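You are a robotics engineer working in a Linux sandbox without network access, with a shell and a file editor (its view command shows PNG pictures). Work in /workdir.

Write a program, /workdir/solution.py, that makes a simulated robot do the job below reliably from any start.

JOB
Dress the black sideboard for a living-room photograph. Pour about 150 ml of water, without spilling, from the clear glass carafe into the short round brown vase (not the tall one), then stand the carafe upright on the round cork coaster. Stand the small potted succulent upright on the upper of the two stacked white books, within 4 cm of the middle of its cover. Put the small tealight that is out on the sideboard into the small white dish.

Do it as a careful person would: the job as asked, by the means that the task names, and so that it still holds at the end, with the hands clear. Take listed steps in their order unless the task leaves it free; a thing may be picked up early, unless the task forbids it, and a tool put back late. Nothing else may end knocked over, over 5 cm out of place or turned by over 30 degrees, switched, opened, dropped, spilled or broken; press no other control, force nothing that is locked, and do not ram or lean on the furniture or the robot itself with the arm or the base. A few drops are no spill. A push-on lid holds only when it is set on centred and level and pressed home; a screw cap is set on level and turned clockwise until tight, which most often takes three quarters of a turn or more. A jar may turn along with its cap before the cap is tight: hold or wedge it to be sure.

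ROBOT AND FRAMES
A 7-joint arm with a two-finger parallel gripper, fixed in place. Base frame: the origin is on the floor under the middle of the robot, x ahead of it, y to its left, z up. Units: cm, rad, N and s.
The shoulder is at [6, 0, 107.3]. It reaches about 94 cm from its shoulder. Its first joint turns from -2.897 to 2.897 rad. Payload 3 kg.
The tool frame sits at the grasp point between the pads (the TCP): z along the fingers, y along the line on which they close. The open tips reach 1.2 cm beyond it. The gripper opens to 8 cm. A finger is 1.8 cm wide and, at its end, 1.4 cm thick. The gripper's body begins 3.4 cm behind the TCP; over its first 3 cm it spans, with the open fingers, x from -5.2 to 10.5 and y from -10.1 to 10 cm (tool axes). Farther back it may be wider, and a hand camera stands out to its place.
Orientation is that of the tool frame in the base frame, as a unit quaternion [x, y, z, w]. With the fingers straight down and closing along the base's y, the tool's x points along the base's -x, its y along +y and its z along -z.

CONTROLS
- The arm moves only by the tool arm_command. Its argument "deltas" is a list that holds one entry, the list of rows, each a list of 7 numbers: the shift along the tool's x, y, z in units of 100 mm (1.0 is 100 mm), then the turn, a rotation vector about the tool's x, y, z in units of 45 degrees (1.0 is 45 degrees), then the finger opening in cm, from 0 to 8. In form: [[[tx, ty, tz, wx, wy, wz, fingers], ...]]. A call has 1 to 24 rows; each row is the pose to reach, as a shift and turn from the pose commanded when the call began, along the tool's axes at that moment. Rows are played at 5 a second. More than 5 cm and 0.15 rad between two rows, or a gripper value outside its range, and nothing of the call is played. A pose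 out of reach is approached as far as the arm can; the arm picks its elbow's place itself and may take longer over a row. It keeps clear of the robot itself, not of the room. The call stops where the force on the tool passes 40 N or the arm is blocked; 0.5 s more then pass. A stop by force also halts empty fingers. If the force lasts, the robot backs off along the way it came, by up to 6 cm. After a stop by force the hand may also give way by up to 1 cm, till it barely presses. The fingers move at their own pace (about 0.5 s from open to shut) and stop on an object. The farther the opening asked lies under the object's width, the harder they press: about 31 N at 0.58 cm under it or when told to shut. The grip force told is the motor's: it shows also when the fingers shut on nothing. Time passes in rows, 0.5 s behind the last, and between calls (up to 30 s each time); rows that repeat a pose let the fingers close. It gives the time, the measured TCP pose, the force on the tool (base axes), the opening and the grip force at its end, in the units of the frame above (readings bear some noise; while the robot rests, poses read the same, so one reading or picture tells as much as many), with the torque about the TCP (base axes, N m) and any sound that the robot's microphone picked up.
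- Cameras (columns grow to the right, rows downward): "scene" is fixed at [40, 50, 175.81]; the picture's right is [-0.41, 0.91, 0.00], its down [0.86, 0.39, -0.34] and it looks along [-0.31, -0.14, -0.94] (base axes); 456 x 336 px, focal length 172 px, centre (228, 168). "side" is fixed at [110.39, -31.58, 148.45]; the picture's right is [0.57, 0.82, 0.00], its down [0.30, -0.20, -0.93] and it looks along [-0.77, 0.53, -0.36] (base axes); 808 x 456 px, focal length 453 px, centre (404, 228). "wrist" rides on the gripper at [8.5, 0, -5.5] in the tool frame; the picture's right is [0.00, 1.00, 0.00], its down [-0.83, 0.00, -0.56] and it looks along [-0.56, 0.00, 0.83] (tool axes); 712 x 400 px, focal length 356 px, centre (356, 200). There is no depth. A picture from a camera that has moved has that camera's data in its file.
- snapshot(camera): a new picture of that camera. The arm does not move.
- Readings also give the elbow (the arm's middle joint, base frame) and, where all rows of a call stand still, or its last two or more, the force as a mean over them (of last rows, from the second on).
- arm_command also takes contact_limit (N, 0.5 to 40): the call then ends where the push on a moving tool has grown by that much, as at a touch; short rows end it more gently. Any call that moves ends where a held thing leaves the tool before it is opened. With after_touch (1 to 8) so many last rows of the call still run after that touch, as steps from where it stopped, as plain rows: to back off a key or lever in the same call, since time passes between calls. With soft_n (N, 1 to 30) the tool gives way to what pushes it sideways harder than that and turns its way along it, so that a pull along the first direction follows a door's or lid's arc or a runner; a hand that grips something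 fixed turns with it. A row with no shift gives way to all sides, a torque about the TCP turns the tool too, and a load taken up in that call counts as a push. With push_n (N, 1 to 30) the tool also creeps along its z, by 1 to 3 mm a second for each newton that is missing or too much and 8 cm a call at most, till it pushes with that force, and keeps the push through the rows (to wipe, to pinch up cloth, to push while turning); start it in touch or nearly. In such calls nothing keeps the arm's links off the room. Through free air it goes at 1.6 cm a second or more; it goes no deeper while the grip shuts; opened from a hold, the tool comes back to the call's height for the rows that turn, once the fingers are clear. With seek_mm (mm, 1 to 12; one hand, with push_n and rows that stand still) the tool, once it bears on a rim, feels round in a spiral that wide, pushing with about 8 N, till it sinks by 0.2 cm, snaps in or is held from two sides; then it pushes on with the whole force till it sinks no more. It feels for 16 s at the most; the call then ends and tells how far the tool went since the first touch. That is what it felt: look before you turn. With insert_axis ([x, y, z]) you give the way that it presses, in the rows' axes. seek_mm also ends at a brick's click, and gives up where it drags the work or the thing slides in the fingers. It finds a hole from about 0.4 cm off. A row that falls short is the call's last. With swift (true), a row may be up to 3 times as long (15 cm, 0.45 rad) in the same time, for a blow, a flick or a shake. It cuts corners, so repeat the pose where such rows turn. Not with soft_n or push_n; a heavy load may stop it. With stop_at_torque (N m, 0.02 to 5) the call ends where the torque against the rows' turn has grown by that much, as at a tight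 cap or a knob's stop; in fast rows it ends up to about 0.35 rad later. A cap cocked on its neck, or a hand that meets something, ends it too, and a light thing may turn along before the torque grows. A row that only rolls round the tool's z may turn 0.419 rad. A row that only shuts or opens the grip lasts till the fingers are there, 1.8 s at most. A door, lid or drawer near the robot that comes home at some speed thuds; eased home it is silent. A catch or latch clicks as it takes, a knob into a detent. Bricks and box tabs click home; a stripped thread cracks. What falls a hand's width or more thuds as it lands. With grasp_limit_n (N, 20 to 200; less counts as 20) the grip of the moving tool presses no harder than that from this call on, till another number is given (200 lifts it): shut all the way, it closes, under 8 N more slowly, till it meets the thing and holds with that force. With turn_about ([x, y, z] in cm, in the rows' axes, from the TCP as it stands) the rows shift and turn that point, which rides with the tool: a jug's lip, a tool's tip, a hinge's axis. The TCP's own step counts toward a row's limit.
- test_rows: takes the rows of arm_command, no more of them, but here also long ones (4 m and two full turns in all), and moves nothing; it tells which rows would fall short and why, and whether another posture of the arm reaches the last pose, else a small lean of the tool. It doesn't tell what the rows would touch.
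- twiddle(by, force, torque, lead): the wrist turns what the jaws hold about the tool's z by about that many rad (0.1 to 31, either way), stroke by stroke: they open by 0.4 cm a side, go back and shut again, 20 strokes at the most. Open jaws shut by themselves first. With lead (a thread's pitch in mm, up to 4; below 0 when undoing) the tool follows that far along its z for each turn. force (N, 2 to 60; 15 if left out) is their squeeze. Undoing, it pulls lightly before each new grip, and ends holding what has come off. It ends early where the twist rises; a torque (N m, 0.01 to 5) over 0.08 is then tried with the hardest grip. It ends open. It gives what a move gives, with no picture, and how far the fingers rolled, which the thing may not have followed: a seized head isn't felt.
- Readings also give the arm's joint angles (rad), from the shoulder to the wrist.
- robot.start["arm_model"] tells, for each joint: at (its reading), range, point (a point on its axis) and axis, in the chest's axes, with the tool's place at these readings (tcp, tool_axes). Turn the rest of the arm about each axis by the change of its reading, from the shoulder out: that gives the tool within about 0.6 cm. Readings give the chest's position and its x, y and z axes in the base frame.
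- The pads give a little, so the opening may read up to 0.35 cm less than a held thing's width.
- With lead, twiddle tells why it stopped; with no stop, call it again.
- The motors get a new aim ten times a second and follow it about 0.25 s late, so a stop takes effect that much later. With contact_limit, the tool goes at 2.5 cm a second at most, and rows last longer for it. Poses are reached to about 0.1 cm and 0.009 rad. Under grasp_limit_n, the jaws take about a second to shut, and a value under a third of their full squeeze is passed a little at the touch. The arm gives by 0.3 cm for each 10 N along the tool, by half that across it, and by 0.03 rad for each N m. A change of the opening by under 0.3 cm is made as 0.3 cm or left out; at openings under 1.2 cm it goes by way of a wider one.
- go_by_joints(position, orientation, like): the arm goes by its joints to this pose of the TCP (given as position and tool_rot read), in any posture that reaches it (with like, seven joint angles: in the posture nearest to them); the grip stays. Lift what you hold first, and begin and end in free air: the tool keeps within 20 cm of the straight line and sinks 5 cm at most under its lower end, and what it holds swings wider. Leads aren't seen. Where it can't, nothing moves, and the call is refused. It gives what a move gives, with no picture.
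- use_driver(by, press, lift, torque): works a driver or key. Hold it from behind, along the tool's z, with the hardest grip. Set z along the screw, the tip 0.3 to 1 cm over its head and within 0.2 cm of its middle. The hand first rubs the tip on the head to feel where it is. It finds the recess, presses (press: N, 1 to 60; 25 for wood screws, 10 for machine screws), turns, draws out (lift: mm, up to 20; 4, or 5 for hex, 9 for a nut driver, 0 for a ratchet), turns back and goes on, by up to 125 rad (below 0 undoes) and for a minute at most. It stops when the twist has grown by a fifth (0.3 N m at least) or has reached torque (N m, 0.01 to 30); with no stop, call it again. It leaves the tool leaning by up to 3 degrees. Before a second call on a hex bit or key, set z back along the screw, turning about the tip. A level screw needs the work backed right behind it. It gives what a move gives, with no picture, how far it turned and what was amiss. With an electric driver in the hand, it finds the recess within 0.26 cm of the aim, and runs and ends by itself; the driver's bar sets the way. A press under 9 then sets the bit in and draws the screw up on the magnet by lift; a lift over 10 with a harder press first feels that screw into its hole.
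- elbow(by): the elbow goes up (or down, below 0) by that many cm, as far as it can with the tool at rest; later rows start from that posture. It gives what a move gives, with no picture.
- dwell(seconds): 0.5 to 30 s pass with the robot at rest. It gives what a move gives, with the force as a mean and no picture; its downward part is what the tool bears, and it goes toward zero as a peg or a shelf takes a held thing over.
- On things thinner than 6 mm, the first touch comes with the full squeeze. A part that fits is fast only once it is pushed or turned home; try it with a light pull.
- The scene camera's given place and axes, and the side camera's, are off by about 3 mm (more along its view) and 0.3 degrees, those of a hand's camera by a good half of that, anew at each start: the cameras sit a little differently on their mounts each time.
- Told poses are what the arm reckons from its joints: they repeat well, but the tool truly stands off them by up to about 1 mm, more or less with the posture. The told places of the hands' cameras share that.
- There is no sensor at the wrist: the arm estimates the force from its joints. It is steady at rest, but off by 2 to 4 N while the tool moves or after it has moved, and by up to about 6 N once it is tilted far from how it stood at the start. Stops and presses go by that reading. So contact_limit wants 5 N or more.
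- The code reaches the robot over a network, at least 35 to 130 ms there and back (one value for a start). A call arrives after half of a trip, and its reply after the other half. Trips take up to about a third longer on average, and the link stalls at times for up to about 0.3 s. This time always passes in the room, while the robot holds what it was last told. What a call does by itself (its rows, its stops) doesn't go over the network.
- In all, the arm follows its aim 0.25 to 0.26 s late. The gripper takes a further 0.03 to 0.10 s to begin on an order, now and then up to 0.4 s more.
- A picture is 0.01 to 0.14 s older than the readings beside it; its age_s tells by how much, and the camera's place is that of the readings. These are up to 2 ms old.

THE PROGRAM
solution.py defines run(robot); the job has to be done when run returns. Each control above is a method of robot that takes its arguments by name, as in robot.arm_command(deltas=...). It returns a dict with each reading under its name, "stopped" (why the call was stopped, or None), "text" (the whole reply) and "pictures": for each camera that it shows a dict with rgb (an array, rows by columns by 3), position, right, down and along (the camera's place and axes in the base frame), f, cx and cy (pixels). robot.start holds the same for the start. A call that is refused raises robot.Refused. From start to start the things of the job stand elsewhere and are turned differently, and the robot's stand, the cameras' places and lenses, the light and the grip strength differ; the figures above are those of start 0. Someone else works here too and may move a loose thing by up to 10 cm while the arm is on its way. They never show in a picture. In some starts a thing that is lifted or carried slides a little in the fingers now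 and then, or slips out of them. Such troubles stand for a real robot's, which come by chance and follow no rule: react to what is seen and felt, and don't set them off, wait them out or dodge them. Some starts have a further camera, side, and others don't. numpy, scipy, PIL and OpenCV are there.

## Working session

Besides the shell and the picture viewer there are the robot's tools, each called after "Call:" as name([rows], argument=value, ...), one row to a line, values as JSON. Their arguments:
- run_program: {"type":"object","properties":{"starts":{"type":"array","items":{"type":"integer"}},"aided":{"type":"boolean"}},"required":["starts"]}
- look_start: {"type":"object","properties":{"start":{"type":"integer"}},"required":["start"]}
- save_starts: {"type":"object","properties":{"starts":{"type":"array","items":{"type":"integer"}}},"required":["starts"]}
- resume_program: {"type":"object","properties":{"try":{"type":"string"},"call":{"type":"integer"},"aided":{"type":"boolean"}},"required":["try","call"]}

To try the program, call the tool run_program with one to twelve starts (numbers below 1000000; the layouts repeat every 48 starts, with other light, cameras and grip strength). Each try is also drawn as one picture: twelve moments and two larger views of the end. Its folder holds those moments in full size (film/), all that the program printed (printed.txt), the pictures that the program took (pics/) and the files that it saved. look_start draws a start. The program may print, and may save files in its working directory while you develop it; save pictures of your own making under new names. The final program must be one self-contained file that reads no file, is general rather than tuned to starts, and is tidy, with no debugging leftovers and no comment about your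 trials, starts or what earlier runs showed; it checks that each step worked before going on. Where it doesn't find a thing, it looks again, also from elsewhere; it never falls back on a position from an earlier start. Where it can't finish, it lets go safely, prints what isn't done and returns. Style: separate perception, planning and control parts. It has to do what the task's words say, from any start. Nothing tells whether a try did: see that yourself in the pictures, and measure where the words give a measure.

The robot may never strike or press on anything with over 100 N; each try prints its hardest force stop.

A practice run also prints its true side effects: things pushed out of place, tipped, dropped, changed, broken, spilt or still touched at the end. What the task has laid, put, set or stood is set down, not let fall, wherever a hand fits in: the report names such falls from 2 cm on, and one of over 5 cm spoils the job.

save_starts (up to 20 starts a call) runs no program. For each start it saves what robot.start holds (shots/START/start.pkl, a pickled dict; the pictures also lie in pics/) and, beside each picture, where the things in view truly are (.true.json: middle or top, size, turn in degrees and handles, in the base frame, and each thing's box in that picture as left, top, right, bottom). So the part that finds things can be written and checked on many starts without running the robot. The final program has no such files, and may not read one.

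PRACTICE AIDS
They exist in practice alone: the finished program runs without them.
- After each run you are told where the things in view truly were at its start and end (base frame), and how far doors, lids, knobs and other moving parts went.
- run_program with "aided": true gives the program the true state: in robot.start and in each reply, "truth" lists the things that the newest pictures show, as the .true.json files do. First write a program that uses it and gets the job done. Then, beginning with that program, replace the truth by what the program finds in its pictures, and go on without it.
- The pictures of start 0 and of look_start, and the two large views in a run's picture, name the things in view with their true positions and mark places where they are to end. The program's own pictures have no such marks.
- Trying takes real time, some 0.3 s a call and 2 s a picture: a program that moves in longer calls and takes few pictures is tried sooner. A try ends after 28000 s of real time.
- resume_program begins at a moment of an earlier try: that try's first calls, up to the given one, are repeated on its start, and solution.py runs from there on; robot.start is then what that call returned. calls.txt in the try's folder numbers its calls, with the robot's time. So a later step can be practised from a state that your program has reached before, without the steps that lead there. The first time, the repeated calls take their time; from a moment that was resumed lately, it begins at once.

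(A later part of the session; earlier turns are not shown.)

```bash
cd /workdir && cat src/c_plan.py
```

```text
# ======================================================================================
# Planning
# ======================================================================================

# Balls round the gripper's body, its camera and the last link: centre in the tool frame, and radius.
HAND_BALLS = np.array(
    [(0, y, -8.0, 3.0) for y in np.linspace(-7.4, 7.4, 6)]
    + [(0, y, -5.3, 2.2) for y in np.linspace(-8.2, 8.2, 6)]
    + [(a * x, b * y, z, radius) for a in (-1, 1) for b in (-1, 1)
       for x, y, z, radius in ((1.9, 9.2, -9.5, 1.2), (1.1, 9.2, -4.6, 1.2), (1.8, 7.0, -12.3, 2.1))]
    + [(-4.2, y, z, 1.4) for y in (-1.2, 1.2) for z in (-5.6, -7.2)]
    + [(9.2, -0.9, -6.6, 1.9), (9.2, 0.9, -6.6, 1.9), (5.5, 0, -8.3, 1.5)]
    + [(0, 0, z, 4.7) for z in (-12.5, -15.5, -19, -22, -25)])
ARM_RADII = np.array([8.0, 8.0, 8.5, 8.5, 7.5, 7.5, 5.5, 5.2, 5.1, 5.2, 5.3])
POSTS = (((6, 0), 9.0, 116.0), ((-16, 17), 4.0, 150.0))  # the robot's base and mast: axis, radius, top
HEAD, HEAD_RADIUS = np.array([-14.0, 17.0, 155.0]), 11.0
WALLS = BOARD_HALF + [10.5, 0.3]  # from the middle of the sideboard, along and across it
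FAR = 12.0               # a clearance beyond which nothing matters
STRAIGHT_ELBOW = 0.5     # reading of the fourth joint at full stretch
TURN_RADIUS = 32.0       # a turn of one radian takes as long as a shift by this much

HELD_WIDTHS = {"carafe": (6.3, 7.4), "succulent": (7.4, 7.87), "tealight": (3.2, 4.1)}  # openings of a sound grip
LOOK_TILT, READY_TILT, LAST_TILT = np.radians([58, 70, 102])


class Kinematics:
    """The arm's geometry, for many postures at once."""

    def __init__(self, start):
        model, chest = start["arm_model"], np.array(start["chest position"], float)
        self.reference = np.array(model["at"])
        self.axes, self.points = unit(model["axis"]), np.array(model["point"]) + chest
        self.low, self.high = np.array(model["range"]).T
        self.low[3] = STRAIGHT_ELBOW
        self.tcp = np.array(model["tcp"]) + chest
        self.frame = Rotation.from_matrix(np.array(model["tool_axes"]).T).as_matrix()
        self.shoulder = self.points[1]

    def chain(self, joints):
        """Tool positions, tool frames, joint points and joint axes."""
        change = np.atleast_2d(joints) - self.reference
        rotation, shift = np.tile(np.eye(3), (len(change), 1, 1)), np.zeros((len(change), 3))
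        points, axes = np.empty((2, len(change), 7, 3))
        for j, angle in enumerate(change.T[..., None, None]):
            points[:, j], axes[:, j] = rotation @ self.points[j] + shift, rotation @ self.axes[j]
            cross = np.cross(np.eye(3), self.axes[j])
            rotation = rotation @ (np.eye(3) + np.sin(angle) * cross + (1 - np.cos(angle)) * (cross @ cross))
            shift = points[:, j] - rotation @ self.points[j]
        return rotation @ self.tcp + shift, rotation @ self.frame, points, axes

    def solve(self, positions, frames, seeds, rounds=50):
        """Postures near the seeds that reach the poses, and whether they do."""
        joints = np.array(seeds, float)
        for left in range(rounds, -1, -1):
            tcp, frame, points, axes = self.chain(joints)
            error = np.hstack([(positions - tcp) / 30, rotvec_of(frames @ frame.transpose(0, 2, 1))])
            size = np.linalg.norm(error, axis=1)
            if left == 0 or size.max() < 1e-3:
                return joints, size < 4e-3
            rates = np.concatenate([np.cross(axes, tcp[:, None] - points) / 30, axes], 2)
            damping = (1e-4 + 0.02 * np.minimum(size, 1) ** 2)[:, None, None] * np.eye(6)
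            step = (rates @ np.linalg.solve(rates.transpose(0, 2, 1) @ rates + damping, error[..., None]))[..., 0]
            step /= np.maximum(1, 2 * np.abs(step).max(1, keepdims=True))
            joints = np.clip(joints + step, self.low + 0.03, self.high - 0.03)

    def postures(self, positions, frames, count, random):
        """Elbow-up postures for the poses, with the index of the pose that each one reaches."""
        index = np.repeat(np.arange(len(positions)), count)
        seeds = random.uniform([-0.9, -0.6, -0.9, 1.2, -2.0, 1.0, -3.0], [0.9, 1.0, 0.9, 2.6, 2.0, 2.8, 1.5],
                               (len(index), 7))
        seeds[::3, [0, 2, 4]] *= 0.2
        seeds[1::3, :3] *= 1.7
        seeds[:, 0] += bearing((positions[index] - self.shoulder).T)
        joints, reached = self.solve(positions[index], frames[index], seeds)
        return joints[reached], index[reached]

    def track(self, joints, positions, frames):
        """The postures that the arm takes along tool paths, and the indices of the paths that it can follow."""
        postures, alive = np.empty(positions.shape[:2] + (7,)), np.arange(len(joints))
        for step in range(positions.shape[1]):
            moved, reached = self.solve(positions[alive, step], frames[alive, step], joints, rounds=3)
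            good = reached & (np.abs(moved - joints).max(1) < 0.5)
            alive, joints = alive[good], moved[good]
            postures[alive, step] = joints
            if not len(alive):
                break
        return postures[alive], alive

    def margin(self, joints):
        return np.minimum(joints - self.low, self.high - joints).min(-1)

    def balls(self, joints):
        """Centres and radii of balls round the arm, from the shoulder to the wrist."""
        points, axes = self.chain(joints)[2:]
        shoulder, elbow, wrist = points[:, 1], points[:, 3], points[:, 4]
        upper, hinge, fore, side = axes[:, 2], axes[:, 3], axes[:, 4], axes[:, 5]
        arm = np.stack([shoulder + 13 * upper, shoulder + 22 * upper, elbow + 5 * hinge, elbow - 5 * hinge,
                        wrist - 29 * fore, wrist - 22 * fore, wrist - 15 * fore + 6 * side,
                        wrist - 7 * fore + 8 * side, wrist + 8.5 * side, wrist + 4 * side, wrist], 1)
        return arm, ARM_RADII


def overlook(kinematics, direction):
    """A posture high above everything, with the wrist camera facing outward."""
    position = kinematics.shoulder * [1, 1, 0] + 30 * heading(direction) + (TOP + 50) * UP
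    seed = [[direction, -0.5, 0, 1.5, 0, 2.1, 0]]
    return kinematics.solve(position, tool_frame(direction, np.pi / 2, np.pi), seed)[0][0]


def carried(balls, positions, frames):
    """Centres and radii of balls that ride on the tool."""
    return positions[..., None, :] + balls[:, :3] @ np.swapaxes(frames, -1, -2), balls[:, 3]


def finger_balls(opening):
    return np.array([(0, side * (opening / 2 + out), z, radius)
                     for side in (-1, 1) for out, z, radius in ((0.7, 0.2, 1.1), (1.2, -2.0, 1.5))])


@dataclass(frozen=True, eq=False)
class Room:
    """What the robot has to keep clear of."""
    board: Board
    things: list
    headroom: float = 0.0  # kept free above the whole sideboard, for things whose place is not known

    def without(self, *names):
        return replace(self, things=[thing for thing in self.things if thing.name not in names])

    def clearance(self, centres, radii, top=True, wall_slack=0.0):
        """The least gap between a set of balls and the walls, the things and, if asked, the sideboard."""
        local = self.board.local(centres)
        gap = np.minimum(WALLS[1] - local[..., 1], WALLS[0] - np.abs(local[..., 0])) + wall_slack
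        if top:
            gap = np.minimum(gap, box_distance(local, *BOARD_HALF, self.headroom))
        x, y, z = np.ascontiguousarray(np.moveaxis(centres, -1, 0))
        for thing in self.things:
            reach = radii + FAR + thing.shape.reach
            near = ((x - thing.foot[0]) ** 2 + (y - thing.foot[1]) ** 2 < reach ** 2) \
                & (z < thing.foot[2] + thing.shape.height + FAR + radii)
            gap[near] = np.minimum(gap[near], thing.distance(centres[near]))
        return np.minimum((gap - radii).min(-1), FAR)

    def arm_clearance(self, kinematics, joints):
        """The same for whole postures, which also have to keep the forearm and the hand off the robot itself."""
        flat = joints.reshape(-1, 7)
        centres, radii = kinematics.balls(flat)
        own = np.minimum(own_clearance(centres[:, 2:], radii[2:]),
                         own_clearance(*carried(HAND_BALLS[::3], *kinematics.chain(flat)[:2])))
        return np.minimum(self.clearance(centres, radii), own).reshape(joints.shape[:-1])


def own_clearance(centres, radii):
    """The least gap between a set of balls and the robot's base, mast and head."""
    gap = np.linalg.norm(centres - HEAD, axis=-1) - HEAD_RADIUS
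    for axis, radius, top in POSTS:
        beside = np.linalg.norm(centres[..., :2] - axis, axis=-1) - radius
        gap = np.minimum(gap, np.hypot(np.maximum(beside, 0), np.maximum(centres[..., 2] - top, 0)))
    return (gap - radii).min(-1)


def attitude(keys):
    """A key is a thing's foot, its yaw and its tilt about its own x; this gives the thing's axes."""
    yaw, tilt = keys[..., 3], keys[..., 4, None]
    left = heading(yaw + np.pi / 2)
    return np.stack([heading(yaw), left * np.cos(tilt) + UP * np.sin(tilt),
                     UP * np.cos(tilt) - left * np.sin(tilt)], -1)


def shifted(key, shift):
    return key + np.r_[shift, 0, 0]


@dataclass(frozen=True, eq=False)
class Grip:
    """How the tool holds a thing: the TCP and the tool's axes in the thing's own frame."""
    name: str
    point: np.ndarray
    frame: np.ndarray
    opening: float = OPEN

    def poses(self, keys):
        axes = attitude(keys)
        return keys[..., :3] + axes @ self.point, axes @ self.frame

    def key_at(self, position, frame):
        axes = frame @ self.frame.T
        key = np.array([0, 0, 0, bearing(axes[:, 0]), np.arctan2(axes[2, 1], axes[2, 2])])
        return shifted(key, position - attitude(key) @ self.point)

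    def backed_off(self, key, back, up=0.0):
        return shifted(key, up * UP - back * self.poses(key)[1][:, 2])

    def raised(self, key, rise):
        """Higher by `rise`; a hand that leans over the thing draws it up along the fingers at first."""
        fingers = self.poses(key)[1][:, 2]
        return self.backed_off(key, min(rise, 8) / -fingers[2], max(rise - 8, 0)) if fingers[2] < -0.5 \
            else shifted(key, rise * UP)

    def slid(self, shift, turned):
        """The grip after the thing's top has shifted and turned in the fingers."""
        top = SHAPES[self.name].height * UP
        return replace(self, point=(self.point - top - shift) @ turned + top, frame=turned.T @ self.frame)

    def in_tool(self, points):
        return (points - self.point) @ self.frame

    @cached_property
    def load(self):
        """Balls round the held thing and the fingers on it, in the tool frame."""
        shape = SHAPES[self.name]
        size = min(0.4 * shape.radius, shape.height / 2)
        heights = np.linspace(size, shape.height - size, int(shape.height / 6) + 1)
        centres = np.vstack([ring(np.interp(z, *shape.profile.T) - size, z, 5) for z in heights])
        balls = np.column_stack([self.in_tool(centres), np.full(len(centres), 1.3 * size)])
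        return np.vstack([balls, finger_balls(HELD_WIDTHS[self.name][1])])


CARAFE_GRIP = Grip("carafe", np.array([-0.3, 0, 20.0]), tool_frame(0, 0))  # level, round its waist


def grips_for(thing):
    """Ways to hold a thing: the grip, the yaws that it may be taken at, and a cost."""
    def grip(height, pitch, roll, behind, opening=OPEN):
        return Grip(thing.name, np.array([-behind, 0, height]), tool_frame(0, np.radians(pitch), roll), opening)

    if thing.name == "carafe":
        return [(CARAFE_GRIP, np.radians(np.arange(0, 360, 15)), 0)]
    if thing.name == "succulent":
        # The pot is wider than the fingers open; the base of the rosette fits across its narrow sides.
        return [(grip(8.1, *lean), thing.yaw + np.radians(np.arange(0, 360, 45)), cost) for *lean, cost in
                ((90, np.pi, 0, 0), (90, np.pi, 0.7, 5), (82, np.pi, 0.5, 10), (82, 0, 0.5, 10))]
    return [(grip(height, *lean, opening=5.6), np.radians(np.arange(0, 360, 12)), cost) for height, *lean, cost in
            ((1.55, 90, np.pi, 0, 0), (1.65, 80, np.pi, 0.2, 2), (1.75, 71, np.pi, 0.4, 4), (1.7, 75, 0, 0.3, 4),
             (1.8, 63, np.pi, 0.55, 6), (1.8, 60, 0, 0.55, 6))]


def pour_key(vase, yaw, side, tilt, back=0.0, up=0.0):
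    """The tilted carafe with its lip over the vase's mouth, or drawn back from there; side 1 pours to the right."""
    height, radius = SHAPES["carafe"].profile[-1]
    key = np.array([0, 0, 0, yaw, side * tilt])
    over_mouth = vase.shape.height + 2.7 + 5.2 * np.cos(tilt) + up
    back += 0.7 + 2.5 * max(np.cos(tilt) - 0.15, 0)  # the gripper's lower end passes close by the vase's neck
    lip = vase.foot + over_mouth * UP + 1.5 * side * heading(yaw + np.pi / 2) - back * heading(yaw)
    return shifted(key, lip - attitude(key) @ [0, -side * radius, height])


def pour_stations(vase, yaw, side):
    """The carafe upright short of the vase, tilted so that the camera sees past it, and ready to pour."""
    return [pour_key(vase, yaw, side, 0.0, back=17, up=11), pour_key(vase, yaw, side, LOOK_TILT, back=17, up=5),
            pour_key(vase, yaw, side, READY_TILT, up=2)]


def spread(corners, counts):
    """Keys along straight pieces between the corners, without the first corner."""
    return np.vstack([a + (b - a) * np.arange(1, n + 1)[:, None] / n for a, b, n in zip(corners, corners[1:], counts)])


def legs(positions, frames, speed):
    """A tool path as rows, five a second, cut into calls that each speed up and slow down smoothly."""
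    turns = Rotation.from_matrix(frames)
    lengths = np.maximum(np.linalg.norm(np.diff(positions, axis=0), axis=1),
                         TURN_RADIUS * (turns[:-1].inv() * turns[1:]).magnitude())
    run = np.r_[0, np.cumsum(5 * lengths / speed + 1e-6)]
    calls = int(np.ceil(run[-1] / 21))
    rows = np.arange(1, np.ceil(run[-1] / calls) + min(3, int(run[-1])) + 1)
    pace = np.minimum(np.minimum(rows, rows[::-1]), 4)
    shares = (np.arange(calls)[:, None] + np.cumsum(pace) / pace.sum()) / calls
    return [(np.column_stack([np.interp(at, run, axis) for axis in positions.T]), Slerp(run, turns)(at).as_matrix())
            for at in np.minimum(shares, 1) * run[-1]]


@dataclass(frozen=True, eq=False)
class Route:
    """A way through the stages of handling one thing, as far as it has been planned."""
    grip: Grip
    first: np.ndarray   # posture at the beginning
    joints: np.ndarray  # posture at the end
    key: np.ndarray     # the thing at the end
    cost: float = 0.0
    stages: dict = field(default_factory=dict)  # what was chosen for "take", "pour" and "put"


def grouped(routes):
    """Routes by the key that they end at."""
    groups = {}
    for route in routes:
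        groups.setdefault(tuple(route.key.round(3)), []).append(route)
    return [(group[0].key, group) for group in groups.values()]


def tightness(gaps):
    return np.maximum(1 - gaps / 4, 0) ** 2 + np.maximum(1 - gaps / 1.5, 0) ** 2


class Planner:
    """Searches stage by stage for tool paths that the arm can follow without touching anything."""

    def __init__(self, kinematics, room, random):
        self.kinematics, self.room, self.random = kinematics, room, random

    def hand_gap(self, grip, keys, loaded=True, support=None):
        """The clearance of the hand, its fingers and what they hold."""
        poses, room = grip.poses(keys), self.room.without(grip.name)
        gaps = room.clearance(*carried(HAND_BALLS, *poses))
        slack = 1.5 if support else 0.0  # a support may lie so near the wall that its thing only just fits
        for balls, when in ((grip.load, loaded), (finger_balls(grip.opening), np.logical_not(loaded))):
            if np.any(when):
                tips = room.without(support).clearance(*carried(balls, *poses), top=False, wall_slack=slack)
                gaps = np.minimum(gaps, np.where(when, tips, FAR))
        return gaps

    def extend(self, options, keep, support=None, empty_steps=0):
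        """The best of some options, each a route with its next choice, that choice's keys and its cost."""
        if not options:
            return []
        routes, choices, keys, costs = zip(*options)
        grip, keys = routes[0].grip, np.array(keys)
        postures, alive = self.kinematics.track(np.array([route.joints for route in routes]), *grip.poses(keys))
        strain = np.maximum(1 - self.kinematics.margin(postures) / 0.35, 0) ** 2
        effort = np.array([routes[i].cost + costs[i] for i in alive]) + 3 * strain.max(1) + 3 * strain.mean(1) \
            + 0.2 * np.abs(np.diff(postures, axis=1)).max(2).sum(1)
        best, order, loaded = {}, np.argsort(effort), np.arange(keys.shape[1])[::-1] >= empty_steps
        for batch in (order[n:n + 40] for n in range(0, len(order), 40)):
            if sum(route.cost < effort[batch[0]] + 2 for route in best.values()) >= keep:
                break
            gaps = np.minimum(self.room.without(grip.name).arm_clearance(self.kinematics, postures[batch]),
                              self.hand_gap(grip, keys[alive[batch]], loaded, support))
            totals = effort[batch] + 4 * tightness(gaps).max(1) + 10 * tightness(gaps).mean(1)
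            for n, gap, cost in zip(batch, gaps, totals):
                i, kind = alive[n], tuple(np.rint(postures[n, -1] / 0.5))
                free = gap.min() > 0.3 or (loaded[0] and gap.min() > -0.5 and gap[3:].min() > 0.3)
                if free and (kind not in best or cost < best[kind].cost):
                    best[kind] = replace(routes[i], joints=postures[n, -1], key=keys[i, -1], cost=cost,
                                         stages={**routes[i].stages, **choices[i]})
        return sorted(best.values(), key=lambda route: route.cost)[:keep]

    def handle(self, thing, joints, rest):
        """The best whole route for a thing, or None; `rest` takes routes on from the grasp to their end."""
        found = []
        for grip, yaws, cost in grips_for(thing):
            if not any(route.cost < cost + 3 for route in found):
                found += rest(self.take(thing, grip, yaws, joints, cost))
        return min(found, key=lambda route: route.cost, default=None)

    def take(self, thing, grip, yaws, joints, cost):
        """Routes that come in on a thing; the stage is its keys at the stand-off, close by and at the grasp."""
        stand_offs = ((18, 3), (10, 14)) if thing.name == "carafe" else ((17, 0), (6, 6))
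        grasps = np.array([np.r_[thing.foot, yaw, 0] for yaw in yaws])
        ways = [(grip.backed_off(key, *far), grip.backed_off(key, 6), key)
                for key in grasps[self.hand_gap(grip, grasps, loaded=False) > 0.3] for far in stand_offs]
        if not ways:
            return []
        options = []
        starts = grip.poses(np.array(ways)[:, 0])
        for posture, i in zip(*self.kinematics.postures(*starts, 1500 // len(ways), self.random)):
            extra = cost + 2 * (i % 2) + 0.15 * np.abs(posture - joints).max()
            options.append((Route(grip, posture, posture, ways[i][0]), {"take": ways[i]},
                            spread(ways[i][:1] + ways[i], (1, 4, 3)), extra))
        return self.extend(options, keep=50 if thing.name == "carafe" else 16, empty_steps=8)

    def swing(self, grip, start, end, height, inward):
        """Keys that rise to a height above the top, swing round the shoulder, bent inward, and sink to the end."""
        ends = np.array([grip.raised(key, max(TOP + height - key[2], 0)) for key in (start, end)])
        out, share = (ends[:, :2] - self.kinematics.shoulder[:2]) @ [1, 1j], np.arange(1, 19) / 18
        arc = out[0] * (out[1] / out[0]) ** share
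        arc *= 1 - inward * (1 - (2 * share - 1) ** 4) / np.abs(arc)
        across = spread(ends, (len(share),))
        across[:, :2] = np.column_stack([arc.real, arc.imag]) + self.kinematics.shoulder[:2]
        return np.vstack([spread((start, ends[0]), (3,)), across, spread((ends[1], end), (3,))])

    def swings(self, grip, start, end, support=None, keep=3):
        """The lowest swings on which the hand is free, if possible above the sideboard, with their costs."""
        spare = 2 if grip.name == "carafe" else 0  # it may slide down as far as its rim
        ways = np.array([self.swing(grip, start, end, height + spare, inward)
                         for height in (3, 6, 10, 14, 22, 29) for inward in (0, 9, 18, -7)])
        gaps = self.hand_gap(grip, ways[:, 2:-2], support=support)
        beyond = ~self.room.board.holds(ways[..., :3], 2.0)
        length = np.linalg.norm(np.diff(ways[..., :3], axis=1), axis=2).sum(1)
        costs = 0.1 * (ways[..., 2].mean(1) - TOP) + 2 * beyond.mean(1) + 0.02 * length
        totals = (costs + 4 * tightness(gaps).max(1) + 10 * tightness(gaps).mean(1)).round(6)
        return [(ways[i], costs[i]) for i in np.unique(totals, return_index=True)[1] if gaps[i, 1:].min() > 0.3][:keep]

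    def yaw_from_radial(self, key):
        return wrap(key[3] - bearing(key[:3] - self.kinematics.shoulder))

    def turned(self, start, foot, change):
        """The yaw at `foot` that lies `change` off what a plain swing from the start would give."""
        before, after = (bearing(point - self.kinematics.shoulder) for point in (start[:3], foot))
        return start[3] + wrap(after - before) + change

    def pour(self, routes, vase):
        """Routes that go on through pouring; the stage is the way there, and the yaw and side to pour at."""
        if not routes:
            return []
        grip, pours = routes[0].grip, []
        for yaw in np.radians(np.arange(0, 360, 12)):
            for side in (-1, 1):
                stations = pour_stations(vase, yaw, side)
                keys = spread(stations + [pour_key(vase, yaw, side, LAST_TILT)] + stations[::-1], (5, 5, 3, 3, 5, 5))
                if self.hand_gap(grip, keys).min() > 1 \
                        and len(self.kinematics.postures(*grip.poses(keys[12:13]), 12, self.random)[0]):
                    pours.append((side, keys))
        options = []
        for start, group in grouped(routes):
            for side, keys in pours:
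                change = self.yaw_from_radial(keys[-1]) - self.yaw_from_radial(start)
                keys = keys.copy()
                keys[:, 3] = yaw = self.turned(start, keys[-1, :3], change)
                for way, cost in self.swings(grip, start, keys[-1], keep=2):
                    options += [(route, {"pour": (way, yaw, side)}, np.vstack([way, keys]), cost) for route in group]
        return self.extend(options, keep=30)

    def put(self, routes, spot, support, leeway=0.0):
        """Routes that go on to set the thing down and leave it; the stage is the way, the last key and the support."""
        options = []
        for start, group in grouped(routes):
            grip, ends = group[0].grip, []
            for change in np.radians(np.arange(-180, 181, 15)):
                shifts = np.vstack([np.zeros(3), ring(leeway, 0, 8)])
                keys = np.array([np.r_[spot + shift, self.turned(start, spot, change), 0] for shift in shifts])
                gaps = self.hand_gap(grip, keys, loaded=False, support=support)
                costs = 8 * tightness(gaps) + 2.5 * shifts.any(1)
                if gaps[costs.argmin()] > 0.3:
                    ends.append((costs.min() + 0.5 * abs(change), keys[costs.argmin()], 2.5 * (costs.argmin() > 0)))
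            for _, end, aside in sorted(ends, key=lambda entry: entry[0])[:9]:
                over = grip.raised(end, 4)
                down_and_away = spread((over, end, grip.backed_off(end, 8)), (1, 3))
                for way, cost in self.swings(grip, start, over, support):
                    keys = np.vstack([way, down_and_away])
                    options += [(route, {"put": (way, end, support)}, keys, cost + aside) for route in group]
        return self.extend(options, keep=1, support=support, empty_steps=4)

    def put_anywhere(self, route):
        """Routes that go on to set the thing on a free spot close by."""
        spots = self.room.board.place(grid(*(BOARD_HALF - 8), 4.0))
        spots = spots[self.room.clearance(spots[:, None] + UP, SHAPES[route.grip.name].radius, top=False) > 3]
        for spot in spots[np.argsort(np.linalg.norm(spots - route.key[:3], axis=1))][:40:4]:
            routes = self.put([route], spot, None)
            if routes:
                return routes
        return []

    def viewpoints(self, target, joints, name):
        """New postures from which the wrist camera would see the named thing at a point; the nearest first."""
        radial = bearing(target - self.kinematics.shoulder)
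        distance = max(34, 2 * SHAPES[name].height, 26 + self.room.headroom)
        positions, frames = [], []
        for steep in np.radians([85, 65, 48]):
            for yaw in radial + np.radians([0, -40, 40, -80, 80]):
                eye = target - distance * tool_frame(yaw, steep)[:, 2]
                sight = np.linspace(target, eye, 12)[3:]
                if all(thing.distance(sight).min() > 2 for thing in self.room.without(name).things):
                    for frame in (tool_frame(yaw, steep + CAMERA_TILT, np.pi), tool_frame(yaw, steep - CAMERA_TILT)):
                        positions.append(eye - frame @ CAMERA_AT)
                        frames.append(frame)
        postures = self.reachable(np.array(positions), np.array(frames), joints) if positions else []
        return [posture for posture in postures if np.linalg.norm(posture - joints) > 0.3]

    def reachable(self, positions, frames, joints):
        """A roomy posture for each of the poses that has one, the nearest first."""
        postures, index = self.kinematics.postures(positions, frames, 18, self.random)
        if not len(postures):
            return []
        good = (self.free_gap(postures) > 4) & (self.kinematics.margin(postures) > 0.12)
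        chosen = {}
        for n in np.argsort(np.linalg.norm(postures - joints, axis=1) + 0.5 * np.abs(postures[:, 2])):
            if good[n]:
                chosen.setdefault(index[n], postures[n])
        return list(chosen.values())

    def free_gap(self, joints):
        """The clearance of postures with open, empty fingers."""
        hand = carried(np.vstack([HAND_BALLS, finger_balls(OPEN)]), *self.kinematics.chain(joints.reshape(-1, 7))[:2])
        return np.minimum(self.room.arm_clearance(self.kinematics, joints),
                          self.room.clearance(*hand).reshape(joints.shape[:-1]))

    def travel(self, start, goal):
        """Postures through which the empty hand gets to the goal by its joints; none if no way is found."""
        ends, count = np.array([start, goal]), 150
        tcp, frame = self.kinematics.chain(ends)[:2]
        vias = []
        for n in (0, 1):
            rise, back, inward = self.random.uniform(0, [[28], [12], [0.3]], (3, count))[..., None]
            to_shoulder = (self.kinematics.shoulder - tcp[n]) * [1, 1, 0]
            lifted = tcp[n] + rise * UP - back * frame[n, :, 2] + inward * to_shoulder
            postures = self.kinematics.solve(lifted, frame[n], np.tile(ends[n], (count, 1)), rounds=8)[0]
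            postures[count // 2:] += self.random.normal(0, 0.3, (count - count // 2, 7))
            vias.append(np.vstack([ends[n], np.clip(postures, self.kinematics.low + 0.1, self.kinematics.high - 0.1)]))
        vias[0][1::5], vias[1][2::5] = start, goal
        ways = [(start, first, second, goal) for first, second in zip(*vias)]
        paths = np.array([spread(way, (8, 26, 8)) for way in ways])
        gaps, (start_gap, goal_gap) = self.free_gap(paths), self.free_gap(ends)
        to_start, to_goal = (np.linalg.norm(paths - end, axis=2) for end in ends)
        needed = np.minimum(3, np.minimum(start_gap - 0.5 + 4 * to_start, goal_gap - 0.5 + 4 * to_goal))
        steps = np.linalg.norm(np.diff(paths, axis=1, prepend=paths[:, :1]), axis=2)
        cost = np.where((gaps > needed).all(1), (steps * (1 + 8 * (1 - gaps / FAR) ** 2)).sum(1), np.inf)
        cost[0] -= 0.4
        if not np.isfinite(cost.min()):
            return []
        way = ways[cost.argmin()]
        return spread(way, [int(np.ceil(np.abs(b - a).max() / 1.1)) for a, b in zip(way, way[1:])])
```

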